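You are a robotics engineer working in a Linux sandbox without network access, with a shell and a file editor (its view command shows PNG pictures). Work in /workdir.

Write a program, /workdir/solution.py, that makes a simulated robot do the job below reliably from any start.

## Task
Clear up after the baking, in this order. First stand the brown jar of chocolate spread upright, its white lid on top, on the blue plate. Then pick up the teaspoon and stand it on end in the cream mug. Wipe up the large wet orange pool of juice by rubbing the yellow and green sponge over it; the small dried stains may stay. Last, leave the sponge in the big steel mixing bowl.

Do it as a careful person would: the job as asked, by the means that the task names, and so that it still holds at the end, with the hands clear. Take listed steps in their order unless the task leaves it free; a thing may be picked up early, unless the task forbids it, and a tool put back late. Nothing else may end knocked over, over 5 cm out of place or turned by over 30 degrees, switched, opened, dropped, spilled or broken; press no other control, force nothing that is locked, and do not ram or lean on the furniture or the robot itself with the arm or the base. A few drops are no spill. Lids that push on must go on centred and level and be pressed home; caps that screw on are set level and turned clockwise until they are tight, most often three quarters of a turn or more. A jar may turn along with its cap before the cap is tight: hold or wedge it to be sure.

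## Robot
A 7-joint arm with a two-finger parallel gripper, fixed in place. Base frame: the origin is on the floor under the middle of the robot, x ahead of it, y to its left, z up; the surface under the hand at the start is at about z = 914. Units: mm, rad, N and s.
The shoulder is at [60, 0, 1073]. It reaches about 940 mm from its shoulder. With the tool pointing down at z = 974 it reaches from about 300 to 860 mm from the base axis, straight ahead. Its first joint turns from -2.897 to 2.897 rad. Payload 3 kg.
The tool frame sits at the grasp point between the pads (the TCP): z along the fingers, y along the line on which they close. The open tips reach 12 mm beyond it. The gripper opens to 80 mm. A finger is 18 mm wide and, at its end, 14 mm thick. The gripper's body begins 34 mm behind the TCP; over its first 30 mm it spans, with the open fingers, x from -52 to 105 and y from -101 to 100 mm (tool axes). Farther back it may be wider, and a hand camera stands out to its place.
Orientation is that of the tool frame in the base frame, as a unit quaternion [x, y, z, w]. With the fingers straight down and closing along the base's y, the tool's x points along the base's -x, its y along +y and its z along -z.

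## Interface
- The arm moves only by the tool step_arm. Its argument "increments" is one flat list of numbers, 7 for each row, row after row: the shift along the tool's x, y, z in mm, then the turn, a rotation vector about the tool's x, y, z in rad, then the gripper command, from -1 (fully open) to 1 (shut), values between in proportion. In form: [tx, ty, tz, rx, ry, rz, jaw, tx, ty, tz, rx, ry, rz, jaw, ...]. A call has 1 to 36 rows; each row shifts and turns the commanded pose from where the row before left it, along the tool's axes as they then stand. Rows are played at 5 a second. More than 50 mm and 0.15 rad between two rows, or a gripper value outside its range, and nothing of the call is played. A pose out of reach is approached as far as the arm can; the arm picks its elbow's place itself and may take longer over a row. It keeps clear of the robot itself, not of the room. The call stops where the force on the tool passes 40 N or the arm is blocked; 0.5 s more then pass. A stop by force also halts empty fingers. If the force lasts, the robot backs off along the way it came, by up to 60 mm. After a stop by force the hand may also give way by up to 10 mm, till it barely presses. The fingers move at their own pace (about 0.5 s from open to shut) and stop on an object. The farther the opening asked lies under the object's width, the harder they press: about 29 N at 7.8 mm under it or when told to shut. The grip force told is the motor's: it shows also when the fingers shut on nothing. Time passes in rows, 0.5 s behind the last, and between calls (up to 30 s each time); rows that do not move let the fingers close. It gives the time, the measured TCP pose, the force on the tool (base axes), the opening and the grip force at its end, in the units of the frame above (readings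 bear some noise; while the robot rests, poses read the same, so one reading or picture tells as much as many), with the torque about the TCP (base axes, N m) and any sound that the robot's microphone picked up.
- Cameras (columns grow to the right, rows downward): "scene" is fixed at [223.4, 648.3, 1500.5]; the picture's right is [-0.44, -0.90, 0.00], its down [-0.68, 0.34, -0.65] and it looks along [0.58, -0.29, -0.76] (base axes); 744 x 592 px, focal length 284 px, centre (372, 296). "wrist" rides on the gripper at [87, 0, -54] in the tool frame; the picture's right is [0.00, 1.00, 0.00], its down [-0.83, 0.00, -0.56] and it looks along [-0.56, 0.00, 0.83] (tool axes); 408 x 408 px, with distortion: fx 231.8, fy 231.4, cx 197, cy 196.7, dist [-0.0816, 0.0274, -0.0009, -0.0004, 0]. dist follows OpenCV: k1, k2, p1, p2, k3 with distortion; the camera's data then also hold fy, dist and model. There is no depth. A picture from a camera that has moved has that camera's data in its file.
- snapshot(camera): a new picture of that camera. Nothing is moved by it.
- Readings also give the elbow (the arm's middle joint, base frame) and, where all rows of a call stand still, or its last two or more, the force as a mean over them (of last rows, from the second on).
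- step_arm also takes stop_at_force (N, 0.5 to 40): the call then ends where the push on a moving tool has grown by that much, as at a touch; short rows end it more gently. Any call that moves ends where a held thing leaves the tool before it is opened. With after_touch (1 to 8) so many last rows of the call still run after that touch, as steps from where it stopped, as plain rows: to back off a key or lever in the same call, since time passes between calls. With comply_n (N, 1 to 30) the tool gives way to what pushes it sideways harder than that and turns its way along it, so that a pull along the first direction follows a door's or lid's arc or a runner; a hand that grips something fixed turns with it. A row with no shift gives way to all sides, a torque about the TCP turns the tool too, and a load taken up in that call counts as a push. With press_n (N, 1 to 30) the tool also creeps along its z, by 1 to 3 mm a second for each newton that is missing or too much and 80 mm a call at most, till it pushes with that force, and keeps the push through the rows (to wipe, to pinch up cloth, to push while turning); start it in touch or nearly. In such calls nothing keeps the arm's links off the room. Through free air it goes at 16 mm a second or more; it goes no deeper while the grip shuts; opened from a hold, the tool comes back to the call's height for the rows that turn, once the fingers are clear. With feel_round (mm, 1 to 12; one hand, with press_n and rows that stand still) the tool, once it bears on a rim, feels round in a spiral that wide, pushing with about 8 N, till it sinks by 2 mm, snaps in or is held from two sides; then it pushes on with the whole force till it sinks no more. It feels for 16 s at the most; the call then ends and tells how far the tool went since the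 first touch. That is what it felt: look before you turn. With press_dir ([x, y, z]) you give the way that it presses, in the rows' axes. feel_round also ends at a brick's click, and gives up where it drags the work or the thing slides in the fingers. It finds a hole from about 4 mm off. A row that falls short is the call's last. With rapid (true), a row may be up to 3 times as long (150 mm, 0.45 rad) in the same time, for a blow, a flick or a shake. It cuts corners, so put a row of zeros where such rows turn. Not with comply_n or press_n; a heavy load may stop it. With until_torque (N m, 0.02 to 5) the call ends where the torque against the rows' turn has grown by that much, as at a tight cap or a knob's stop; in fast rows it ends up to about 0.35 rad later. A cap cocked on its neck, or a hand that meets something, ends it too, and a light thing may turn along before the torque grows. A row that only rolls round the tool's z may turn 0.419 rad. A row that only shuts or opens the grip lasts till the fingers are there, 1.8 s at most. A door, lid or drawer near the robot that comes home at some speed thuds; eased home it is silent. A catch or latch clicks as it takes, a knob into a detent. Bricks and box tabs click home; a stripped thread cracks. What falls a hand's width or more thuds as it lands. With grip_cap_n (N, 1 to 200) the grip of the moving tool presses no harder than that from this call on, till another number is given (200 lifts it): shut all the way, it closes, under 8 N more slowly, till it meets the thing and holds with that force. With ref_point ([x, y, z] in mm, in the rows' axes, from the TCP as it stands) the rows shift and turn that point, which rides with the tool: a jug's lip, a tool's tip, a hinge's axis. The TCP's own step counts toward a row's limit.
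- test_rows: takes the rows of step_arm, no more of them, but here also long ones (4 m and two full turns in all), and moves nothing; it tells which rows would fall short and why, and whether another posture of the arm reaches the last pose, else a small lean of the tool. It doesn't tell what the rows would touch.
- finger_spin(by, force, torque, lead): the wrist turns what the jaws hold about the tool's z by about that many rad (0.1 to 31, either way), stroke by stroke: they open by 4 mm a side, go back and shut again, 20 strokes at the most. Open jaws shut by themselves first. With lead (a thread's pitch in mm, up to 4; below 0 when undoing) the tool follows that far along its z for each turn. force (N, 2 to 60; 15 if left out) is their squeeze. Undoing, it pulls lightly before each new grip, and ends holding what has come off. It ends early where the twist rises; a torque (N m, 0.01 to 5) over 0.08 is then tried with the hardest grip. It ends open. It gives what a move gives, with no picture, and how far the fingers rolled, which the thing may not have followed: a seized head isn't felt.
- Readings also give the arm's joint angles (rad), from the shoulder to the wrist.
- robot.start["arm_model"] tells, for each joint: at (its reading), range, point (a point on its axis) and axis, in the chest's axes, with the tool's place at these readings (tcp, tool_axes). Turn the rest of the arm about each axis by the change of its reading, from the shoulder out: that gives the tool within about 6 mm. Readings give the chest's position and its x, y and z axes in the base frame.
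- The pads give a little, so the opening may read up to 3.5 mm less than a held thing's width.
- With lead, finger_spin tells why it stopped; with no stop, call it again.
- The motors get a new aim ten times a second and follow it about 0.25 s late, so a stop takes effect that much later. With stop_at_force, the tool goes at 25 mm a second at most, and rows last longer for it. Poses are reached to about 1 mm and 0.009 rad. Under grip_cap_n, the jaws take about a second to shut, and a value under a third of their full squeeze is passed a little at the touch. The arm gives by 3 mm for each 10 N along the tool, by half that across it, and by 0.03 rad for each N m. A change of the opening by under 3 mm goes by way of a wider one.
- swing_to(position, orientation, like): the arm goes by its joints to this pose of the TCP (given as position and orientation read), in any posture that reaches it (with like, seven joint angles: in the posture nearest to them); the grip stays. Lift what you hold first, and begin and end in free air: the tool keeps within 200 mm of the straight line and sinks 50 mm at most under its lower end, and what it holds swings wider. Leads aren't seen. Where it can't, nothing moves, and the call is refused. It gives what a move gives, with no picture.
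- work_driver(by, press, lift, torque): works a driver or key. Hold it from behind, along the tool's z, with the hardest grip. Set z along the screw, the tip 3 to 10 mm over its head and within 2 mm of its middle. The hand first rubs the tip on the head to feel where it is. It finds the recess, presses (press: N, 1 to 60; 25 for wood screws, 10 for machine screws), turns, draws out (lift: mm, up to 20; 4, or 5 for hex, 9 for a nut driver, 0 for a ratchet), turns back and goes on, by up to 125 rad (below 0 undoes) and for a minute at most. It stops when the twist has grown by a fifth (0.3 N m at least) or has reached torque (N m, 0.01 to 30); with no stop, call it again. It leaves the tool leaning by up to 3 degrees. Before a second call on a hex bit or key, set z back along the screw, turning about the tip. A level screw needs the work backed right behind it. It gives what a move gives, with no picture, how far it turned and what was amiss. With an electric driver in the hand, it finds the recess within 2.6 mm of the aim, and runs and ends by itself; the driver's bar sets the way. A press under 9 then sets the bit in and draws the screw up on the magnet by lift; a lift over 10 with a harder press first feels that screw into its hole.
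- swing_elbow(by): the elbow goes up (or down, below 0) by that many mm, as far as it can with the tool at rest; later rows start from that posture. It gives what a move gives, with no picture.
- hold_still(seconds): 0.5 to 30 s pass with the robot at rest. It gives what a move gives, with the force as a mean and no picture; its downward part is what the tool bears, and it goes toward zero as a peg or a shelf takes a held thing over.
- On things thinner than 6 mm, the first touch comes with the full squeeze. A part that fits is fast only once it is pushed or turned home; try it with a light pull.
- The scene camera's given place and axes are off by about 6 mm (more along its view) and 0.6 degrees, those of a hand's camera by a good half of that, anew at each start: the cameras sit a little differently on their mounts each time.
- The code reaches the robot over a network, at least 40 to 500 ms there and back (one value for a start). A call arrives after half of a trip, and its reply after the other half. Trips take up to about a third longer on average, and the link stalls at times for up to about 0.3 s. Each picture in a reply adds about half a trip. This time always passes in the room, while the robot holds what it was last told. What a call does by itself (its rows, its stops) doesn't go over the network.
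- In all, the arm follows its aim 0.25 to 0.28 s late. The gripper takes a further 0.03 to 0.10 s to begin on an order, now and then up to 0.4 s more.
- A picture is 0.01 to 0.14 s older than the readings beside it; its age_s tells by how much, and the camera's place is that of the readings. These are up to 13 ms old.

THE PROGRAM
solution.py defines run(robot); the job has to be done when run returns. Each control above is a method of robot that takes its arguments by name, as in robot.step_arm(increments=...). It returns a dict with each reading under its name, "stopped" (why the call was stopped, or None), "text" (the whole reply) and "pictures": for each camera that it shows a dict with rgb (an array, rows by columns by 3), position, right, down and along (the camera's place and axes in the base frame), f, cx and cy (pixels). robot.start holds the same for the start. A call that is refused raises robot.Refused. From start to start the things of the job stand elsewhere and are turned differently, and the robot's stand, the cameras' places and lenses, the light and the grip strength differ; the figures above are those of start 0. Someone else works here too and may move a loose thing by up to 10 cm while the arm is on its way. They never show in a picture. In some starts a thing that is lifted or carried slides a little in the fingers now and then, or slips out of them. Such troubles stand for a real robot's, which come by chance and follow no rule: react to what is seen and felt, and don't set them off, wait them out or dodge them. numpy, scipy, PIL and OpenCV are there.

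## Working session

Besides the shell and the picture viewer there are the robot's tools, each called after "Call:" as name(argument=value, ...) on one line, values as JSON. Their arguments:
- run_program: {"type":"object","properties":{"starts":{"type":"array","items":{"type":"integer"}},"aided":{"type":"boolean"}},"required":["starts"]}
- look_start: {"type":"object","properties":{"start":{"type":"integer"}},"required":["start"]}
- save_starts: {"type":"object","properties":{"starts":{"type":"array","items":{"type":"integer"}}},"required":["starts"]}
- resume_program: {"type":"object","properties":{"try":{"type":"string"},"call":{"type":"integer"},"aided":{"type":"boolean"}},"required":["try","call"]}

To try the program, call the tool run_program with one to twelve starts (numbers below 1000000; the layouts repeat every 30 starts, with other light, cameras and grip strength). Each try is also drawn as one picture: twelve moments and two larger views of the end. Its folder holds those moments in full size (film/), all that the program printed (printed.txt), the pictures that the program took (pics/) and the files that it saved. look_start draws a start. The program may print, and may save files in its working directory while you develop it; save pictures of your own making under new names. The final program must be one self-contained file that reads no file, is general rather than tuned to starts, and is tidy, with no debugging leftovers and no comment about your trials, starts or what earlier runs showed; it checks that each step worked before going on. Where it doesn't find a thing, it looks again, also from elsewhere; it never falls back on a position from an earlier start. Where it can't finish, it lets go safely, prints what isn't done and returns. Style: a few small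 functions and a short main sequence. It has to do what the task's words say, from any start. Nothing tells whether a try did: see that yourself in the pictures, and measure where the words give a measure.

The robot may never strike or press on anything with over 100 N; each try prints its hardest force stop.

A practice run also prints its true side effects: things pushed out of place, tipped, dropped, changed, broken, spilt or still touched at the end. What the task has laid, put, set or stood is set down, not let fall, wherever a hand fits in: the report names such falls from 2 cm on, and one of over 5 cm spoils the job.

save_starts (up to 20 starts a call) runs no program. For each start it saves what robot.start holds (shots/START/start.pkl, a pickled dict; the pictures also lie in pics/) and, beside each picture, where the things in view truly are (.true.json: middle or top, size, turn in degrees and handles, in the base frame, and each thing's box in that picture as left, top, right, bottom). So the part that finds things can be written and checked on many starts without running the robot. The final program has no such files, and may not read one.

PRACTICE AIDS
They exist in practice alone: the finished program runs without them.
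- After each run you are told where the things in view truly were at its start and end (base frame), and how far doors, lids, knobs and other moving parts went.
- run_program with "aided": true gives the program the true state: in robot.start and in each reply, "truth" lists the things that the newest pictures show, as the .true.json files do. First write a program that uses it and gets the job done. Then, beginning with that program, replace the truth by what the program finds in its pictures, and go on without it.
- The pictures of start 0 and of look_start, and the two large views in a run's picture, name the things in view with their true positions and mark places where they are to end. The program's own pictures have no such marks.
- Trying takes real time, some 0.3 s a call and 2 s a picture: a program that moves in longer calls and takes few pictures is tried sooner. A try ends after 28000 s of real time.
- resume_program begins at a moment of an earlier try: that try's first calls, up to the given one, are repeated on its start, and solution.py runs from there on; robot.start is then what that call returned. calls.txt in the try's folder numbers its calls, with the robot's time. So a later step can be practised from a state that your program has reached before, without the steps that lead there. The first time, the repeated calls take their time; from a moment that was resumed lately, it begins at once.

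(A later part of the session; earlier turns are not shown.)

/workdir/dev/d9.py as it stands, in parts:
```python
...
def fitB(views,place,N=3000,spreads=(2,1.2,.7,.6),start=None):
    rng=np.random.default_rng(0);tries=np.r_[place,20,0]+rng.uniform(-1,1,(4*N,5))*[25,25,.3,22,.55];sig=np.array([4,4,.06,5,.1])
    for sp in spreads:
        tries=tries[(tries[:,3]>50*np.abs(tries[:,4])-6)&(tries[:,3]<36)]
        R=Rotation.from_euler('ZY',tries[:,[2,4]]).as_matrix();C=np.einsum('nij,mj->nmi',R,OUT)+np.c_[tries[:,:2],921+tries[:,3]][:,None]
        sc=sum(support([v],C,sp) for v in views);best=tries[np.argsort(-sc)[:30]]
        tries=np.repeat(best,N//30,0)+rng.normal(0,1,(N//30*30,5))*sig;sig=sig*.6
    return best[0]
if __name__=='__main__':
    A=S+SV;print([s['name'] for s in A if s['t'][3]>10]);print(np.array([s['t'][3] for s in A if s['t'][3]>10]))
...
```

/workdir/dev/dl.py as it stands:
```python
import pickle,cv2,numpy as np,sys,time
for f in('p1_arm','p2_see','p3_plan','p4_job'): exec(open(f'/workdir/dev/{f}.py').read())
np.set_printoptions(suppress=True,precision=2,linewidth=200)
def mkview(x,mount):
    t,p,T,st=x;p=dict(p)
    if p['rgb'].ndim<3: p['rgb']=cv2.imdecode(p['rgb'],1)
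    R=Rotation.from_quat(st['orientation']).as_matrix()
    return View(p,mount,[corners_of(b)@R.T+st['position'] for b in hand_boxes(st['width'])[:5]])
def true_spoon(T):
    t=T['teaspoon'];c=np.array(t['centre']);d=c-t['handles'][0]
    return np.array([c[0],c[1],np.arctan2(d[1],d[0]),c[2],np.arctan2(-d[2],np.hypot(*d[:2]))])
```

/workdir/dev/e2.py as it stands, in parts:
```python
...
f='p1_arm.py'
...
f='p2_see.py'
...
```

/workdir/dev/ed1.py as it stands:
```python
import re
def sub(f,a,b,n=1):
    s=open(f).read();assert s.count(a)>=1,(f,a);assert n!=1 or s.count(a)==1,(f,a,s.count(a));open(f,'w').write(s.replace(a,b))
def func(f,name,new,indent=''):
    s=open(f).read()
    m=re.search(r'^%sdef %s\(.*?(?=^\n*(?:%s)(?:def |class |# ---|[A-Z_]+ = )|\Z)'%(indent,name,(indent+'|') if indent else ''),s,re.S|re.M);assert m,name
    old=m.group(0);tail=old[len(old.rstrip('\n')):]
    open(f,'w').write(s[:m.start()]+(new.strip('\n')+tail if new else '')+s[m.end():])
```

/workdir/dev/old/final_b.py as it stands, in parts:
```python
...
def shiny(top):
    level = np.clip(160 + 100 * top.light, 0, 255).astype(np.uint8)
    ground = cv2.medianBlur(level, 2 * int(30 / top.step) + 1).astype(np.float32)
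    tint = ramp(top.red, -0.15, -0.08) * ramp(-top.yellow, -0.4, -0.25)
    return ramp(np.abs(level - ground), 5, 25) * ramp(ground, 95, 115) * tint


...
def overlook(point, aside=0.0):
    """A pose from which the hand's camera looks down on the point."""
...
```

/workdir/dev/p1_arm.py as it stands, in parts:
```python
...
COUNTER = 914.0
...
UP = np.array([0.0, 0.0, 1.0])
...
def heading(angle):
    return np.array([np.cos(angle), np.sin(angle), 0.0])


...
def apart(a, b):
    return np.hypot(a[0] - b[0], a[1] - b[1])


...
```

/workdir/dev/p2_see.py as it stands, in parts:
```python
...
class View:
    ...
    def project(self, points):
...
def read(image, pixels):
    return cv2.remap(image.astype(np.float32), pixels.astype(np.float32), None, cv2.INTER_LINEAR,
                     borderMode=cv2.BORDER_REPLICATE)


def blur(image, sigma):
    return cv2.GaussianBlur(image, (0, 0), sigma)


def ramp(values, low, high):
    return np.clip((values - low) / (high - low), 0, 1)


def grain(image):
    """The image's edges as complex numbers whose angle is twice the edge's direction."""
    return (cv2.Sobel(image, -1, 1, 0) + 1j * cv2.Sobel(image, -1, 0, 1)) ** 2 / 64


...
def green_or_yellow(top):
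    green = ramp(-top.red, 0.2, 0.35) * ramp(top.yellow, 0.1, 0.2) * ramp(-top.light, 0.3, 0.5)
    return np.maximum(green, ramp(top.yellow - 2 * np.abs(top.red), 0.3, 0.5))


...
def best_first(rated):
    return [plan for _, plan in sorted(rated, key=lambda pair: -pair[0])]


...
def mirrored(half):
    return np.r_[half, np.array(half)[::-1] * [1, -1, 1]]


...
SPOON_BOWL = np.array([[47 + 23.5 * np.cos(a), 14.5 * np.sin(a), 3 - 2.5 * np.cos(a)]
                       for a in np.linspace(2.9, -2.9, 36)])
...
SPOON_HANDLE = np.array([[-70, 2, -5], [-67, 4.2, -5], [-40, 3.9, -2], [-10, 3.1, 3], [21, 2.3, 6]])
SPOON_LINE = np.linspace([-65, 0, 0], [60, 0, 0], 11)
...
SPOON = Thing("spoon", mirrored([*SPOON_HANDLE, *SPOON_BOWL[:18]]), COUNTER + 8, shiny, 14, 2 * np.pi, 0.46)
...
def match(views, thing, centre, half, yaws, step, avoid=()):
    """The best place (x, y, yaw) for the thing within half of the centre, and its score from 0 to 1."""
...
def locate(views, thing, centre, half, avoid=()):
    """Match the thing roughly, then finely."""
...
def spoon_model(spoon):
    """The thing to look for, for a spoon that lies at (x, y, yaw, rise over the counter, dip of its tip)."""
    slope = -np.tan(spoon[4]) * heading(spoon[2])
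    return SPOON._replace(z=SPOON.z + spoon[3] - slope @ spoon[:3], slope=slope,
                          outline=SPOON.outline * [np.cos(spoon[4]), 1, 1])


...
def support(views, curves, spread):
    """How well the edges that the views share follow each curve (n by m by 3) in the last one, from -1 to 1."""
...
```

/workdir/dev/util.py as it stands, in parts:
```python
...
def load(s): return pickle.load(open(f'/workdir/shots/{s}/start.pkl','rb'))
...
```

```bash
cd /workdir/dev; cat > d10.py <<'E'
import glob,pickle,sys,os,re,numpy as np
S=pickle.load(open('sv2.pkl','rb')) if os.path.exists('sv2.pkl') else []
for d in sorted(glob.glob(f'/workdir/runs/{sys.argv[1]}_*')):
    try: L=pickle.load(open(d+'/log.pkl','rb'))
    except Exception: continue
    P=L['pics'];sv=[];txt=open(d+'/spy.txt').read().split('\n')
    for i,x in enumerate(P):
        if 'sweep survey' in x[0]: sv=(sv+[x])[-5:]
        if 'look_from find find_spoon' in x[0] and (i+1==len(P) or 'find find_spoon' not in P[i+1][0] and 'sweep' not in P[i+1][0]):
            k=[j for j,l in enumerate(txt) if l.startswith(x[0].split()[0]+' snapshot')][0]
            p=np.array(re.search(r'\[(.*?)\]',txt[k+1]).group(1).split(),float)
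            S.append(dict(name=d[-3:]+':'+x[0].split()[0],pics=sv+[x],mount=L['mount'],p=p))
pickle.dump(S,open('sv2.pkl','wb'));print(len(S))
E
rm -f sv2.pkl; python3 d10.py 044
cat > d11.py <<'E'
from dl import *
def dense(o,n=72):
    o=np.r_[o,o[:1]];s=np.r_[0,np.cumsum(np.linalg.norm(np.diff(o,axis=0),axis=1))];t=np.linspace(0,s[-1],n,endpoint=False)
    return np.stack([np.interp(t,s,o[:,k]) for k in range(3)],1)
OUT=dense(SPOON.outline)
def gp(f,b=35): return np.r_[f[:2],f[3]]-b*(np.cos(f[4])*heading(f[2])-np.sin(f[4])*UP)
def fitB(views,place,N=3000,spreads=(2.5,1.5,1,.7,.6)):
    rng=np.random.default_rng(0);tries=np.r_[place,17,0]+rng.uniform(-1,1,(6*N,5))*[30,30,.55,20,.55];sig=np.array([4,4,.08,5,.1])
    for sp in spreads:
        tries=tries[(tries[:,3]>50*np.abs(tries[:,4])-6)]
        R=Rotation.from_euler('ZY',tries[:,[2,4]]).as_matrix();C=np.einsum('nij,mj->nmi',R,OUT)+np.c_[tries[:,:2],921+tries[:,3]][:,None]
        sc=np.mean([support([v],C,sp) for v in views],0);best=tries[np.argsort(-sc)[:30]]
        tries=np.repeat(best,N//30,0)+rng.normal(0,1,(N//30*30,5))*sig;sig=sig*.7
    return best[0],sc.max()
if __name__=='__main__':
  S=pickle.load(open('sv2.pkl','rb'))+pickle.load(open('sv.pkl','rb'));flat=[]
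  for s in S:
    if s['name'] in('D385','D398'): continue
    V=[mkview(x,s['mount']) for x in s['pics']];t=true_spoon(s['pics'][5][2])-[0,0,0,921,0];stale=apart(t,true_spoon(s['pics'][4][2]))>3
    p=s['p'] if 'p' in s else locate(V[5:],SPOON,t,75)[0]
    t0=time.time();f,sc=fitB(V,p);e=gp(f)-gp(t)
    if t[3]>10 or stale or f[3]>8: print(s['name'],'STALE'*int(stale),t[3:],f[3:],f'score {sc:.2f} side {e@heading(t[2]+np.pi/2):.0f} dz {e[2]:.0f} along {e@heading(t[2]):.0f} {time.time()-t0:.1f}s')
    else: flat.append((f[3],sc))
  print(np.array(flat).T.round(2))
E
python3 d11.py
```

```text
29
370:98  [21.    0.42] [18.27  0.4 ] score 0.70 side 0 dz -3 along -3 1.1s
374:96  [21.    0.36] [14.13  0.22] score 0.69 side 4 dz -12 along -1 1.2s
374:128  [20.    0.36] [15.26  0.28] score 0.70 side 1 dz -7 along 1 1.0s
374:160 STALE [ 0. -0.] [41.34  0.81] score 0.20 side 4 dz 67 along 56 1.1s
374:246  [27.    0.48] [14.27 -0.39] score 0.62 side 61 dz -42 along 22 1.0s
377:177  [29.  -0.1] [24.31 -0.16] score 0.68 side 4 dz -7 along -0 1.1s
377:209 STALE [ 0. -0.] [14.88 -0.06] score 0.14 side -4 dz 13 along -8 1.0s
377:252  [26.   -0.16] [20.09 -0.23] score 0.72 side 3 dz -8 along 2 1.2s
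377:293  [25.   -0.16] [18.7  -0.24] score 0.71 side 4 dz -9 along 1 1.2s
377:325 STALE [ 0. -0.] [12.58 -0.24] score 0.14 side -1 dz 4 along 3 1.2s
381:119  [23.   -0.26] [22.06 -0.23] score 0.67 side 2 dz -0 along 2 1.4s
381:161  [28.  -0.1] [23.41 -0.06] score 0.63 side 3 dz -3 along 1 1.2s
381:190  [28.  -0.1] [21.17 -0.1 ] score 0.65 side 5 dz -7 along -7 1.2s
381:219  [28.  -0.1] [19.76  0.01] score 0.65 side 4 dz -4 along 3 1.2s
381:248  [28.  -0.1] [19.66  0.03] score 0.66 side 3 dz -3 along 4 1.1s
381:277  [28.  -0.1] [23.06  0.01] score 0.66 side 1 dz -1 along 3 1.1s
391:170  [21.    0.36] [18.41  0.32] score 0.71 side -1 dz -4 along 1 1.1s
391:202 STALE [ 0. -0.] [21.09  0.37] score 0.17 side 9 dz 34 along 48 1.2s
391:245  [24.    0.47] [15.52  0.29] score 0.64 side 7 dz -14 along -2 1.1s
D370  [22.    0.37] [17.53  0.43] score 0.64 side -0 dz -3 along -1 1.2s
D374  [30.   -0.05] [31.45 -0.11] score 0.70 side -1 dz -1 along 1 1.1s
D377  [21.    0.38] [18.16  0.34] score 0.65 side 2 dz -4 along -0 1.2s
D381  [30.   -0.05] [25.83 -0.22] score 0.64 side 7 dz -10 along -0 1.3s
D391  [26.    0.48] [11.93  0.22] score 0.72 side -13 dz -23 along -6 1.2s
[[ 0.55 -3.52 -5.33 -0.45 -0.53 -5.38  1.18  0.22 -2.58 -1.   -1.05 -3.48 -1.46  1.03  2.51  1.45 -0.83  1.81 -1.03  0.62 -0.77 -3.64  3.66  1.22 -2.72  0.38 -0.66 -4.67 -0.26  1.49 -1.56 -1.17
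   0.05  4.09 -2.09 -2.23 -1.16  2.63 -0.57 -0.36 -1.11 -1.37  3.1  -3.19 -4.   -1.28 -0.36 -1.12 -5.02 -4.71  0.87 -1.06 -0.92  2.64  1.97  0.34]
 [ 0.72  0.73  0.62  0.75  0.68  0.71  0.7   0.75  0.76  0.66  0.61  0.67  0.64  0.72  0.57  0.61  0.64  0.72  0.55  0.8   0.64  0.74  0.65  0.72  0.76  0.68  0.4   0.71  0.6   0.68  0.65  0.69
   0.65  0.68  0.82  0.76  0.59  0.68  0.72  0.73  0.7   0.66  0.7   0.54  0.75  0.76  0.7   0.62  0.61  0.57  0.76  0.75  0.59  0.59  0.61  0.63]]
```

```bash
cd /workdir/dev; python3 -c "import scipy;print(scipy.__version__)"; cat > d12.py <<'E'
from d11 import *
from scipy.optimize import differential_evolution
def fields(v,spread):
    e=grain(v.light)+2*grain(v.yellow)+2*grain(v.red);e=e/(np.abs(e)+0.012**2)*v.free
    return blur(e.real,spread),blur(e.imag,spread)
def scorer(views,spread,out=OUT):
    F=[fields(v,spread) for v in views]
    def f(tries):
        R=Rotation.from_euler('ZY',tries[:,[2,4]]).as_matrix();C=out@R.transpose(0,2,1)+np.c_[tries[:,:2],921+tries[:,3]][:,None];sc=0
        for v,(a,b) in zip(views,F):
            px=v.project(C);ah=np.gradient(px,axis=1)@[1,1j];sc=sc-np.mean(((read(a,px)+1j*read(b,px))*np.conj(ah)/(ah+1e-9)).real,1)
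        return sc/len(views)
    return f
def de(views,place,spread=.7,it=40,pop=60,seed=0):
    f=scorer(views,spread);c=np.r_[place,17,0];w=np.array([30,30,.55,20,.55])
    r=differential_evolution(lambda x:-f(x.T),np.c_[c-w,c+w],vectorized=True,updating='deferred',seed=seed,popsize=pop,maxiter=it,polish=False,tol=0,strategy='randtobest1bin',recombination=.9)
    return r.x,-r.fun
if __name__=='__main__':
  S=pickle.load(open('sv2.pkl','rb'))+pickle.load(open('sv.pkl','rb'))[:7]
  for s in S:
    t=true_spoon(s['pics'][5][2])-[0,0,0,921,0]
    if s['name'] in('D385','D398','381:219','381:248','381:190') or t[3]<10: continue
    V=[mkview(x,s['mount']) for x in s['pics']];p=s['p'] if 'p' in s else locate(V[5:],SPOON,t,75)[0]
    f0=scorer(V,.7);near=t+np.random.default_rng(0).normal(0,1,(2000,5))*[1.5,1.5,.03,1.5,.03];o=f'{s["name"]} {t[3:]} at truth {f0(near).max():.2f}'
    for seed in(0,1):
        t0=time.time();f,sc=de(V,p,seed=seed);e=gp(f)-gp(t);o+=f' | {f[3:]} {sc:.2f} side {e@heading(t[2]+np.pi/2):.0f} dz {e[2]:.0f}'
    print(o,f'{time.time()-t0:.1f}s')
E
python3 d12.py
```

```text
1.16.1
370:98 [21.    0.42] at truth 0.69 | [19.23  0.4 ] 0.70 side 1 dz -2 | [19.64  0.41] 0.70 side 1 dz -2 0.5s
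374:96 [21.    0.36] at truth 0.66 | [13.81  0.24] 0.68 side 3 dz -11 | [13.44  0.23] 0.68 side 3 dz -12 0.5s
374:128 [20.    0.36] at truth 0.68 | [13.72  0.27] 0.69 side 1 dz -9 | [13.87  0.26] 0.69 side 1 dz -9 0.5s
374:246 [27.    0.48] at truth 0.61 | [18.16  0.48] 0.62 side 4 dz -9 | [18.42  0.49] 0.62 side 4 dz -8 0.5s
377:177 [29.  -0.1] at truth 0.67 | [22.15 -0.17] 0.68 side 6 dz -9 | [22.39 -0.17] 0.68 side 5 dz -9 0.5s
377:252 [26.   -0.16] at truth 0.69 | [18.98 -0.24] 0.72 side 4 dz -10 | [19.09 -0.24] 0.72 side 4 dz -10 0.5s
377:293 [25.   -0.16] at truth 0.69 | [19.06 -0.25] 0.70 side 4 dz -9 | [19.27 -0.26] 0.70 side 4 dz -9 0.5s
381:119 [23.   -0.26] at truth 0.65 | [22.18 -0.24] 0.66 side 2 dz -0 | [22.3  -0.24] 0.66 side 2 dz 0 0.5s
381:161 [28.  -0.1] at truth 0.62 | [22.06 -0.02] 0.62 side 3 dz -3 | [22.47 -0.02] 0.62 side 2 dz -3 0.5s
381:277 [28.  -0.1] at truth 0.64 | [22.7   0.02] 0.65 side 1 dz -1 | [22.72  0.01] 0.65 side 1 dz -1 0.5s
391:170 [21.    0.36] at truth 0.69 | [17.58  0.31] 0.70 side -1 dz -5 | [17.29  0.31] 0.70 side -1 dz -5 0.5s
391:245 [24.    0.47] at truth 0.60 | [11.72  0.25] 0.63 side 9 dz -20 | [11.99  0.24] 0.63 side 9 dz -19 0.5s
D370 [22.    0.37] at truth 0.61 | [17.37  0.42] 0.63 side -0 dz -3 | [17.17  0.42] 0.63 side -0 dz -3 0.5s
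D374 [30.   -0.05] at truth 0.69 | [17.09 -0.41] 0.68 side 15 dz -25 | [30.12 -0.11] 0.70 side -0 dz -2 0.5s
D377 [21.    0.38] at truth 0.64 | [17.31  0.36] 0.64 side 2 dz -5 | [17.44  0.36] 0.64 side 2 dz -4 0.5s
D381 [30.   -0.05] at truth 0.62 | [24.66 -0.2 ] 0.63 side 7 dz -11 | [24.66 -0.21] 0.63 side 8 dz -11 0.5s
D391 [26.    0.48] at truth 0.73 | [23.42  0.44] 0.73 side -1 dz -4 | [23.34  0.44] 0.73 side -1 dz -4 0.5s
```

```bash
cd /workdir/dev; cat > d13.py <<'E'
import d12
from d12 import *
S=[]
for s in pickle.load(open('sv2.pkl','rb'))+pickle.load(open('sv.pkl','rb'))[:20]:
    t=true_spoon(s['pics'][5][2])-[0,0,0,921,0]
    if s['name'] in('D385','D398','381:219','381:248','381:190') or apart(t,true_spoon(s['pics'][4][2]))>3: continue
    V=[mkview(x,s['mount']) for x in s['pics']];S.append((V,s['p'] if 'p' in s else locate(V[5:],SPOON,t,75)[0],t))
def mk(kind,eps):
    def fields(v,spread):
        e=grain(v.light)+2*grain(v.yellow)+2*grain(v.red);a=np.abs(e)
        n={'self':a,'max5':cv2.dilate(a,np.ones((5,5))),'max7':cv2.dilate(a,np.ones((7,7))),'blur':blur(a,2.5)*1.5}[kind]
        e=e/(n+eps**2)*v.free
        return blur(e.real,spread),blur(e.imag,spread)
    return fields
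for kind,eps,sp in(('self',.012,.6),('self',.04,.6),('self',.08,.6),('max5',.012,.6),('max5',.025,.6),('max7',.02,.6),('blur',.02,.6)):
    d12.fields=mk(kind,eps);o=[]
    for V,p,t in S:
        f,sc=de(V,p,sp,pop=100);e=gp(f)-gp(t);o.append((t[3],f[3],e@heading(t[2]+np.pi/2),e[2],sc))
    o=np.array(o);r=o[:,0]>10
    print(kind,eps,f'score {o[:,4].min():.2f} {o[:,4].mean():.2f} flat rise {o[~r,1].min():.0f}..{o[~r,1].max():.0f} raised min {o[r,1].min():.0f}\n  side',o[r,2].round().astype(int),'\n  dz  ',o[r,3].round().astype(int))
E
python3 d13.py
```

```text
self 0.012 score 0.56 0.68 flat rise -3..3 raised min 11
  side [ 1  3  1 61  5  4  4  2  2  1 -1 10  0  0  2  7 -1] 
  dz   [ -2 -11  -8 -42  -9 -10  -9   0  -2  -1  -5 -20  -3  -3  -5 -10  -4]
self 0.04 score 0.48 0.60 flat rise -3..2 raised min 11
  side [ 1  4  1 63  6  3  3  2  3  2 -1  7  0 -1  1  7 -1] 
  dz   [ -2 -12  -9 -46 -10  -9  -8   0  -3  -1  -5 -15  -3  -1  -3 -10  -4]
self 0.08 score 0.35 0.48 flat rise -3..4 raised min 11
  side [ 1  4  0 62  7  3  3  2  3  2 -1  4  0 -1  1  8 -2] 
  dz   [ -3 -12  -6 -46 -11  -8  -8   0  -3  -1  -5 -10  -3  -1  -3 -11  -4]
max5 0.012 score 0.24 0.35 flat rise -3..2 raised min 12
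  side [ 1  4  2  7  6  1  3  1  5  4 -1  4  1 -1  1  7 -1] 
  dz   [ -3 -11  -9 -11 -10  -6  -7   1  -5  -4  -6  -9  -1  -1  -3 -10  -3]
max5 0.025 score 0.22 0.34 flat rise -3..2 raised min 13
  side [ 1  3  1  7  6  1  2  1  5  4 -1  4 27 -1  1  7 -2] 
  dz   [ -3 -10  -8 -11 -10  -6  -6   1  -5  -4  -6  -9 -30  -1  -3 -10  -3]
max7 0.02 score 0.20 0.30 flat rise -3..2 raised min 3
  side [  1   3   2   8   7   1   2   1   5   4  -1   3  27  -1   1 -13  -2] 
  dz   [ -3 -10 -10 -13 -11  -6  -7   1  -5  -4  -6  -7 -30  -1  -3 -17  -4]
blur 0.02 score 0.52 0.66 flat rise -3..2 raised min 11
  side [ 0  5  1  9  7  1  3  1  5  4 -1  3  1 -1  0  7 -2] 
  dz   [ -4 -15  -9 -14 -11  -5  -7   1  -5  -3  -5  -7  -1  -1  -1 -10  -5]
```

```bash
cd /workdir/dev; cat > d14.py <<'E'
from d12 import *
S=[]
for s in pickle.load(open('sv2.pkl','rb'))+pickle.load(open('sv.pkl','rb'))[:16]:
    t=true_spoon(s['pics'][5][2])-[0,0,0,921,0]
    if s['name'] in('D385','D398','381:219','381:248','381:190'): continue
    V=[mkview(x,s['mount']) for x in s['pics']];S.append((V,s['p'] if 'p' in s else locate(V[5:],SPOON,t,75)[0],t,apart(t,true_spoon(s['pics'][4][2]))>3))
def fitA(views,place):
    def rated(spoon, half, span, step):
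        model = spoon_model(spoon)
        found, score = match(views, model, spoon, half, spoon[2] + np.linspace(-span, span, 7), step)
        return score, np.r_[found, model.z + model.slope @ found - SPOON.z, spoon[4]]
    lies = [(rise, dip) for rise, dip in product(range(0, 36, 7), np.linspace(-0.48, 0.48, 7)) if rise > 40 * abs(dip)]
    rough = best_first([rated(np.r_[place, lie], 30, 0.42, 2.5) for lie in [(0, 0), *lies]])[0]
    for k in(1,.6):
        changes = product([0], [0], [0], (-4*k, 0, 4*k), (-0.08*k, 0, 0.08*k))
        sc,rough=max([rated(rough + change, 6, 0.08*k, 1.5) for change in changes],key=lambda r:r[0])
    return rough,sc
def rep(name,fit):
    o=[];t0=time.time()
    for V,p,t,st in S:
        f,sc=fit(V,p);e=gp(f)-gp(t);o.append((t[3],f[3],e@heading(t[2]+np.pi/2),e[2],sc,st))
    o=np.array(o);r=o[:,0]>10;st=o[:,5]>0;fl=~r&~st
    print(name,f'{(time.time()-t0)/len(S):.1f}s score raised {o[r,4].min():.2f} stale {o[st,4].max():.2f} flat rise {o[fl,1].min():.0f}..{o[fl,1].max():.0f} raised min {o[r,1].min():.0f}\n  side',o[r,2].round().astype(int),'\n  dz  ',o[r,3].round().astype(int))
rep('A',fitA)
E
python3 d14.py
```

```text
A 2.0s score raised 0.38 stale 0.16 flat rise -7..1 raised min 15
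  side [  0   0  -1   3   4   2  -1   2 -22  -7   1   2  -2   1  -3   5  -1] 
  dz   [-7 -6 -4 -9 -7 -8 -3 -3 28 11 -4 -9 -7 -6 12 -7 -6]
```

```bash
cd /workdir/dev; cat > d15.py <<'E'
from d12 import *
S=[]
for s in pickle.load(open('sv2.pkl','rb'))+pickle.load(open('sv.pkl','rb'))[:16]:
    t=true_spoon(s['pics'][5][2])-[0,0,0,921,0]
    if s['name'] in('D385','D398','381:219','381:248','381:190'): continue
    V=[mkview(x,s['mount']) for x in s['pics']];S.append((V,s['p'] if 'p' in s else locate(V[5:],SPOON,t,75)[0],t,apart(t,true_spoon(s['pics'][4][2]))>3))
EDGE=mirrored([*ndimage.zoom(SPOON_HANDLE[1:],(5,1),order=1),*SPOON_BOWL[:18]])
def fit(views,place,seed,pen,lowpen=0):
    f=scorer(views,.6,EDGE);G=[green_or_yellow(v) for v in views]
    def mis(x):
        t=x.T;R=Rotation.from_euler('ZY',t[:,[2,4]]).as_matrix();C=SPOON_LINE@R.transpose(0,2,1)+np.c_[t[:,:2],921+t[:,3]][:,None]
        return pen*np.mean([read(g,v.project(C)).mean(1) for g,v in zip(G,views)],0)-f(t)+lowpen*np.clip(COUNTER+5-C[...,2].min(1),0,99)
    c=np.r_[place,17,0];w=np.array([30,30,.55,20,.55])
    r=differential_evolution(mis,np.c_[c-w,c+w],vectorized=True,updating='deferred',seed=seed,popsize=100,maxiter=40,polish=False,tol=0,strategy='randtobest1bin',recombination=.9)
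    return r.x,-r.fun
def rep(name,fit):
    o=[];t0=time.time()
    for V,p,t,st in S:
        f,sc=fit(V,p);e=gp(f)-gp(t);o.append((t[3],f[3],e@heading(t[2]+np.pi/2),e[2],sc,st))
    o=np.array(o);r=o[:,0]>10;st=o[:,5]>0;fl=~r&~st
    print(name,f'{(time.time()-t0)/len(S):.1f}s score raised {o[r,4].min():.2f} stale {o[st,4].max():.2f} flat rise {o[fl,1].min():.0f}..{o[fl,1].max():.0f} raised min {o[r,1].min():.0f}\n  side',o[r,2].round().astype(int),'\n  dz  ',o[r,3].round().astype(int))
if __name__=='__main__':
  for pen,low in((0,0),(.5,0),(1.5,0),(1,.02)):
    for seed in(0,1): rep(f'{pen} {low} {seed}',lambda V,p:fit(V,p,seed,pen,low))
E
python3 d15.py
```

```text
0 0 0 0.8s score raised 0.61 stale 0.16 flat rise -3..3 raised min 10
  side [ 0  4  2  4  9  4  4  2  3  2 -1  8  0 15  3 24 -1] 
  dz   [ -3 -13 -12  -9 -14 -10  -9   0  -3  -2  -6 -17  -3 -25  -6 -33  -4]
0 0 1 0.8s score raised 0.61 stale 0.16 flat rise -3..2 raised min -3
  side [ 0  4 47  5  8  4  4  2  3  2 -1  8  0 15  3 24 -1] 
  dz   [ -3 -13 -39  -9 -13 -10  -9   0  -4  -2  -6 -18  -3 -26  -6 -33  -4]
0.5 0 0 0.8s score raised 0.57 stale 0.16 flat rise -3..3 raised min 13
  side [ 1  4  2  3  5  4  4  2  2  2 -1  7  0  1  3 10 -1] 
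  dz   [ -3 -12 -11  -7  -8  -9  -9   0  -3  -2  -6 -14  -1  -4  -6 -12  -3]
0.5 0 1 0.8s score raised 0.57 stale 0.16 flat rise -3..2 raised min 13
  side [ 0  4  2  5  5  4  4  2  3  2 -1  7  0  0  3 10 -1] 
  dz   [ -3 -12 -12  -9  -8  -9  -9   0  -3  -2  -5 -14  -1  -4  -6 -13  -3]
1.5 0 0 0.8s score raised 0.50 stale 0.16 flat rise -3..3 raised min 13
  side [ 1  4  2 59  5  4  4  2  2  1 -1  4  1  1  3  9  0] 
  dz   [ -2 -12 -12 -38  -7  -9  -9   0  -2  -1  -6 -10   0  -4  -5 -11  -2]
1.5 0 1 0.8s score raised 0.50 stale 0.16 flat rise -3..2 raised min 13
  side [ 1  4  2 59  5  4  4  2  2  2 -1  4  1  1  3  9  0] 
  dz   [ -3 -12 -12 -37  -7  -9  -9   0  -2  -1  -6 -10   0  -4  -6 -10  -2]
1 0.02 0 0.8s score raised 0.49 stale 0.15 flat rise -2..4 raised min 13
  side [ 1  4  2 52  5  3  4  2  2  1 -1  4  1  1  2  9 -1] 
  dz   [ -3 -12 -11 -34  -8  -9  -9   0  -3  -1  -5 -10   1  -3  -5 -10  -2]
1 0.02 1 0.8s score raised 0.50 stale 0.15 flat rise -2..7 raised min 13
  side [ 1  4  2 55  5  4  4  2  3  1 -1  4  1  1  2  9  0] 
  dz   [ -3 -12 -12 -34  -8  -9  -9   0  -3  -1  -5 -10   1  -4  -5 -11  -2]
```

```bash
cd /workdir/dev; cat > d16.py <<'E'
from d15 import *
F={s['name']:s for s in pickle.load(open('fs.pkl','rb'))}
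res={}
for s in pickle.load(open('sv2.pkl','rb')):
    t=true_spoon(s['pics'][5][2])-[0,0,0,921,0]
    if t[3]<10: continue
    a,b=s['name'].split(':');x=F[f'{a}:{int(b)+2}'];V=[mkview(y,s['mount']) for y in s['pics']];W=[mkview(y,s['mount']) for y in x['pics']]
    for n,vs in(('survey+1',V),('survey+3',V+W[1:3]),('3',W[:3]),('survey+1+close',V+W[3:4]*2),('1+close',W[:1]+W[3:4])):
        f,sc=fit(vs,s['p'],0,.5);e=gp(f)-gp(t);res.setdefault(n,[]).append((e@heading(t[2]+np.pi/2),e[2]))
for n,o in res.items(): o=np.array(o).round().astype(int);print(n,'\n',o.T)
E
python3 d16.py
```

```text
survey+1 
 [[  1   4   2   3   5   4   4   2   2   2   3   3   2  -1   7]
 [ -3 -12 -11  -7  -8  -9  -9   0  -3  -2  -4  -2  -2  -6 -14]]
survey+3 
 [[  1   2   0   5   5   3   3   2   2   2   3   2   2   0   5]
 [ -2  -8  -6  -8  -8  -8  -7   0  -2  -2  -2  -2  -2  -5 -12]]
3 
 [[  1  -2  -1   7  10   2   2   2   2   3   3   3   3   0   2]
 [ -1   2   0 -12 -17  -6  -5  -1  -1  -5  -4  -3  -5  -1  -8]]
survey+1+close 
 [[  1   4   0  64   0   0   0   2   2   1   3   1   1   0   1]
 [ -2 -12  -5 -43  -1  -3  -3   1  -2  -1  -3   0   0  -5  -6]]
1+close 
 [[  1  14  -1  -1   0   0   0   2   2   1  17   1   1   0   0]
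 [ -2 -44  -2   0   0  -1  -2   0  -2  -1 -32   1   0  -6  -3]]
```

```bash
cd /workdir/dev; cat > d17.py <<'E'
from dl import *
import re
new=shiny
exec(re.search(r'def shiny.*?\n\n\n',open('old/final_b.py').read(),re.S).group(0));old=shiny
S=pickle.load(open('set.pkl','rb'));o=[];seen={}
for name,t,p,T,st,mount in S:
    if 'sponge' not in T or 'teaspoon' not in T or st['width']<20 or T['sponge']['centre'][2]>935 or 'sweep' in t: continue
    c=np.array(T['sponge']['centre'],float)
    if apart(overlook(c),st['position'])>90 or seen.get(name,0)>=1: continue
    seen[name]=seen.get(name,0)+1;v=mkview((t,p,T,st),mount);sp=np.array(T['teaspoon']['centre'],float)
    r=[locate([v],SPOON._replace(colour=f),c,130,[sp]+[sp+40*heading(a) for a in range(6)]) for f in(old,new)]
    o.append([x[1] for x in r])
    if r[1][1]>.42: print(name,t[:30],r[0][1].round(2),r[1][1].round(2),r[1][0][:2]-c[:2])
o=np.array(o);print(len(o),np.percentile(o,[50,90,100],axis=0).T)
S=pickle.load(open('sv.pkl','rb'))[7:];o=[]
for s in S:
    V=[mkview(x,s['mount']) for x in s['pics']];t=true_spoon(s['pics'][5][2])
    o.append([locate(vs,SPOON._replace(colour=f),t,30)[1] for vs in(V[5:],V[:5]) for f in(old,new)])
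o=np.array(o);print(np.percentile(o,[0,10,50],axis=0).T,(o[:,1]-o[:,0]).min(),(o[:,3]-o[:,2]).min())
E
python3 d17.py
```

```text
011_start113 34 look find survey stand_spoo 0.36 0.42 [22.5 47. ]
011_start115 44 look find survey stand_spoo 0.3 0.44 [  3.  -44.5]
011_start116 32 look find survey stand_spoo 0.35 0.44 [  7. -43.]
011_start117 32 look find survey stand_spoo 0.31 0.45 [48.5 16.5]
011_start118 43 look find survey stand_spoo 0.33 0.46 [ 26.5 -30. ]
013_start119 32 look find survey stand_spoo 0.44 0.45 [ 30.  -32.5]
013_start120 34 look find survey stand_spoo 0.3 0.43 [52.5  9. ]
013_start121 34 look find survey stand_spoo 0.3 0.48 [ 34. -30.]
013_start122 43 look find survey stand_spoo 0.33 0.48 [ -3.5 -41. ]
013_start123 55 look find survey stand_spoo 0.32 0.43 [ 48. -27.]
013_start124 32 look find survey stand_spoo 0.38 0.45 [15. 51.]
013_start128 32 look find survey stand_spoo 0.37 0.42 [ 48.5 -18. ]
014_start130 34 look find survey stand_spoo 0.33 0.46 [32.5 35. ]
014_start132 32 look find survey stand_spoo 0.33 0.44 [43.5 10. ]
014_start133 53 look find survey stand_spoo 0.26 0.49 [ 28.5 -29. ]
014_start134 44 look find survey stand_spoo 0.35 0.43 [  1. -45.]
014_start135 32 look find survey stand_spoo 0.33 0.46 [ 25.  -32.5]
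014_start136 34 look find survey stand_spoo 0.34 0.44 [45.  16.5]
014_start138 34 look find survey stand_spoo 0.35 0.44 [ 26.5 -32.5]
014_start140 32 look find survey stand_spoo 0.35 0.44 [ 31.  -66.5]
31 [[0.34 0.39 0.44]
 [0.43 0.46 0.49]]
[[0.57 0.63 0.71]
 [0.57 0.63 0.71]
 [0.52 0.56 0.64]
 [0.52 0.56 0.64]] -0.0028851628 -0.004434228
```

```bash
cd /workdir/dev; cat > e24.py <<'E'
from ed1 import *
func('p2_see.py','shiny','''
def shiny(top):
    level = np.clip(160 + 100 * top.light, 0, 255).astype(np.uint8)
    ground = cv2.medianBlur(level, 2 * int(30 / top.step) + 1).astype(np.float32)
    tint = ramp(top.red, -0.15, -0.08) * ramp(-top.yellow, -0.4, -0.25)
    on_sponge = ndimage.black_tophat(green_or_yellow(top), int(36 / top.step))
    return np.maximum(ramp(np.abs(level - ground), 5, 25) * ramp(ground, 95, 115), on_sponge) * tint
''')
E
python3 e24.py; python3 d17.py; cat > d18.py <<'E'
from dl import *
o=[]
for s in pickle.load(open('sv2.pkl','rb'))+pickle.load(open('sv.pkl','rb'))[:7]:
    t=true_spoon(s['pics'][5][2])-[0,0,0,921,0]
    if s['name'] in('D385','D398','381:219','381:248','381:190') or t[3]<10: continue
    V=[mkview(x,s['mount']) for x in s['pics']];r=[]
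    for vs,z in((V[5:],8),(V[5:],25),(V[:5],8),(V[:5],30)):
        p,sc=locate(vs,SPOON._replace(z=COUNTER+z),t,75);r.append(f'{sc:.2f} {apart(p,t):3.0f} {np.sin((p[2]-t[2])/2)*2:5.2f}')
    print(s['name'].ljust(8),' | '.join(r))
E
python3 d18.py
```

```text
011_start39 32 look find survey stand_spoo 0.43 0.43 [34. 51.]
013_start119 32 look find survey stand_spoo 0.44 0.44 [66.  47.5]
31 [[0.34 0.39 0.44]
 [0.34 0.39 0.44]]
[[0.57 0.63 0.71]
 [0.57 0.63 0.71]
 [0.52 0.56 0.64]
 [0.52 0.56 0.64]] 0.0 0.0
370:98   0.61   7 -0.03 | 0.60   7 -0.03 | 0.41  10 -0.10 | 0.48   2 -0.10
374:96   0.59   8  0.13 | 0.61   4  0.13 | 0.46  28  0.59 | 0.46   6  0.17
374:128  0.59   7  0.08 | 0.61   3  0.08 | 0.42  27  0.54 | 0.47   9  0.11
374:246  0.46  18  0.27 | 0.42   8  0.24 | 0.33  73  1.89 | 0.29   2  0.40
377:177  0.49  16 -0.11 | 0.48   8 -0.08 | 0.29  76  1.78 | 0.32   4 -0.08
377:252  0.58   9 -0.07 | 0.58   5 -0.07 | 0.34  16 -0.11 | 0.48   2 -0.17
377:293  0.56   9 -0.04 | 0.57   6 -0.04 | 0.33  16 -0.10 | 0.47   2 -0.14
381:119  0.53   9  0.06 | 0.55   5  0.06 | 0.40  22  1.95 | 0.44   4  0.13
381:161  0.43  20  0.02 | 0.43   9  0.02 | 0.31  36  1.89 | 0.29  35  1.95
381:277  0.42  20  0.02 | 0.42   9  0.02 | 0.31  36  1.89 | 0.29  35  1.95
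391:170  0.60   4  0.00 | 0.57   2  0.00 | 0.40  22  0.37 | 0.46  11 -0.04
391:245  0.55  11  0.19 | 0.53   3  0.19 | 0.32  15  0.35 | 0.31   6  0.32
D370     0.54  10 -0.09 | 0.53   8 -0.09 | 0.41  44  1.00 | 0.34  58  0.97
D374     0.62  15 -0.03 | 0.64   7 -0.03 | 0.37  53  0.66 | 0.44   3 -0.06
D377     0.35   9  2.00 | 0.35  23  2.00 | 0.37  15  2.00 | 0.31  10  0.34
D381     0.46  47  0.06 | 0.48  36  0.06 | 0.31  54  1.97 | 0.35  47  1.99
D391     0.70  10 -0.17 | 0.68   8 -0.17 | 0.43  16 -0.40 | 0.44   2 -0.37
```

```bash
cd /workdir/dev; cat > d19.py <<'E'
from d15 import *
def fitw(views,c,w,pen=.5):
    f=scorer(views,.6,EDGE);G=[green_or_yellow(v) for v in views]
    def mis(x):
        t=x.T;R=Rotation.from_euler('ZY',t[:,[2,4]]).as_matrix();C=SPOON_LINE@R.transpose(0,2,1)+np.c_[t[:,:2],921+t[:,3]][:,None]
        return pen*np.mean([read(g,v.project(C)).mean(1) for g,v in zip(G,views)],0)-f(t)
    r=differential_evolution(mis,np.c_[c-w,c+w],vectorized=True,updating='deferred',seed=0,popsize=100,maxiter=40,polish=False,tol=0,strategy='randtobest1bin',recombination=.9)
    return -r.fun,r.x
fl=[]
for s in pickle.load(open('sv2.pkl','rb'))+pickle.load(open('sv.pkl','rb'))[:30]:
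    T=s['pics'][4][2];t=true_spoon(T)-[0,0,0,921,0];c=np.array(T['sponge']['centre'],float)
    if s['name'] in('D385','D398','381:219','381:248','381:190','381:277') or apart(t,true_spoon(s['pics'][5][2]))>3 or (t[3]<10 and apart(c,t)<150): continue
    V=[mkview(x,s['mount']) for x in s['pics'][:5]]
    R=sorted([fitw(V,np.r_[c[:2],y,25,0],np.array([65,65,.55,12,.55])) for y in np.arange(6)*1.047],key=lambda r:-r[0]);sc,f=R[0];e=gp(f)-gp(t)
    if t[3]>10: print(s['name'],f'{sc:.2f} 2nd {R[1][0]:.2f}',e.round())
    else: fl.append(sc)
print(np.sort(fl))
E
python3 d19.py
```

```text
370:98 0.71 2nd 0.44 [ 3.  2. -3.]
374:96 0.68 2nd 0.57 [-0. -1. -6.]
374:128 0.69 2nd 0.58 [  1.  -1. -10.]
374:246 0.60 2nd 0.55 [ 2.  1. -6.]
377:177 0.64 2nd 0.62 [ 4.  1. -7.]
377:252 0.70 2nd 0.62 [  5.   2. -11.]
377:293 0.69 2nd 0.61 [  5.   3. -10.]
381:119 0.65 2nd 0.64 [ 70. -25.   6.]
381:161 0.61 2nd 0.60 [ 60.  63. -23.]
391:170 0.70 2nd 0.51 [-1. -0. -5.]
391:245 0.61 2nd 0.52 [  3.   7. -14.]
D370 0.62 2nd 0.53 [ 1. -2.  0.]
D374 0.67 2nd 0.49 [-4. -2.  0.]
D377 0.62 2nd 0.61 [ 2.  3. -7.]
D381 0.59 2nd 0.57 [  2.   9. -11.]
D391 0.72 2nd 0.58 [ 1.  3. -5.]
[0.45 0.45 0.47 0.49 0.49 0.49 0.49 0.5  0.5  0.51 0.51 0.52 0.52 0.53 0.53 0.53 0.53 0.54 0.54 0.55 0.56 0.57 0.57 0.57 0.62]
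```

```bash
cd /workdir/dev; cat > d20.py <<'E'
from dl import *
import dl
def base(top):
    level = np.clip(160 + 100 * top.light, 0, 255).astype(np.uint8)
    ground = cv2.medianBlur(level, 2 * int(30 / top.step) + 1).astype(np.float32)
    tint = ramp(top.red, -0.15, -0.08) * ramp(-top.yellow, -0.4, -0.25)
    return level,ground,tint
def hull(top,grow=0):
    level,ground,tint=base(top);g=green_or_yellow(top)
    blobs=cv2.findContours((ndimage.grey_closing(g,int(36/top.step))>.5).astype(np.uint8),cv2.RETR_EXTERNAL,cv2.CHAIN_APPROX_SIMPLE)[0]
    h=cv2.fillPoly(np.zeros_like(level),[cv2.convexHull(b) for b in blobs],1)
    return np.maximum(ramp(np.abs(level-ground),5,25)*ramp(ground,95,115),h*(1-g))*tint
def masked(top,fill=150,useh=True):
    level,ground,tint=base(top);g=green_or_yellow(top)
    near=ndimage.maximum_filter(g,3)
    ground=cv2.medianBlur((level+near*(fill-level)).astype(np.uint8),2*int(30/top.step)+1).astype(np.float32)
    return np.maximum(ramp(np.abs(level-ground),5,25)*ramp(ground,95,115)*(1-near),ndimage.black_tophat(g,int(36/top.step)))*tint
C=dict(tophat=shiny,hull=hull,m150=masked,m130=lambda t:masked(t,130))
o=[]
for s in pickle.load(open('sv2.pkl','rb'))+pickle.load(open('sv.pkl','rb'))[:7]:
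    t=true_spoon(s['pics'][5][2])-[0,0,0,921,0]
    if s['name'] in('D385','D398','381:219','381:248','381:190') or t[3]<10: continue
    v=mkview(s['pics'][5],s['mount']);r=[locate([v],SPOON._replace(colour=c),t,75) for c in C.values()]
    o.append([sc*(1 if apart(p,t)<30 and np.cos(p[2]-t[2])>.9 else -1) for p,sc in r])
print(np.array(o).T)
S=pickle.load(open('set.pkl','rb'));o=[];seen={}
for name,t,p,T,st,mount in S:
    if 'sponge' not in T or 'teaspoon' not in T or st['width']<20 or T['sponge']['centre'][2]>935 or 'sweep' in t: continue
    c=np.array(T['sponge']['centre'],float)
    if apart(overlook(c),st['position'])>90 or seen.get(name,0)>=1: continue
    seen[name]=1;v=mkview((t,p,T,st),mount);sp=np.array(T['teaspoon']['centre'],float)
    o.append([locate([v],SPOON._replace(colour=f),c,130,[sp]+[sp+40*heading(a) for a in range(6)])[1] for f in C.values()])
print(np.percentile(o,[50,90,100],axis=0).T)
E
python3 d20.py
```

```text
[[ 0.61  0.59  0.59  0.46  0.49  0.58  0.56  0.53  0.43  0.42  0.6   0.55  0.54  0.62 -0.35 -0.46  0.7 ]
 [ 0.63  0.6   0.61  0.47  0.58  0.65  0.66  0.61  0.55  0.55  0.65  0.57  0.54  0.7  -0.35  0.56  0.71]
 [ 0.61  0.55  0.55  0.49  0.6   0.6   0.59  0.53  0.55  0.55  0.54  0.56  0.59  0.7   0.47  0.6   0.67]
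 [ 0.62  0.53  0.55  0.47  0.55  0.62  0.62  0.54  0.55  0.55  0.54  0.55  0.56  0.71  0.4   0.59  0.68]]
[[0.34 0.39 0.44]
 [0.35 0.39 0.43]
 [0.42 0.46 0.49]
 [0.42 0.46 0.48]]
```

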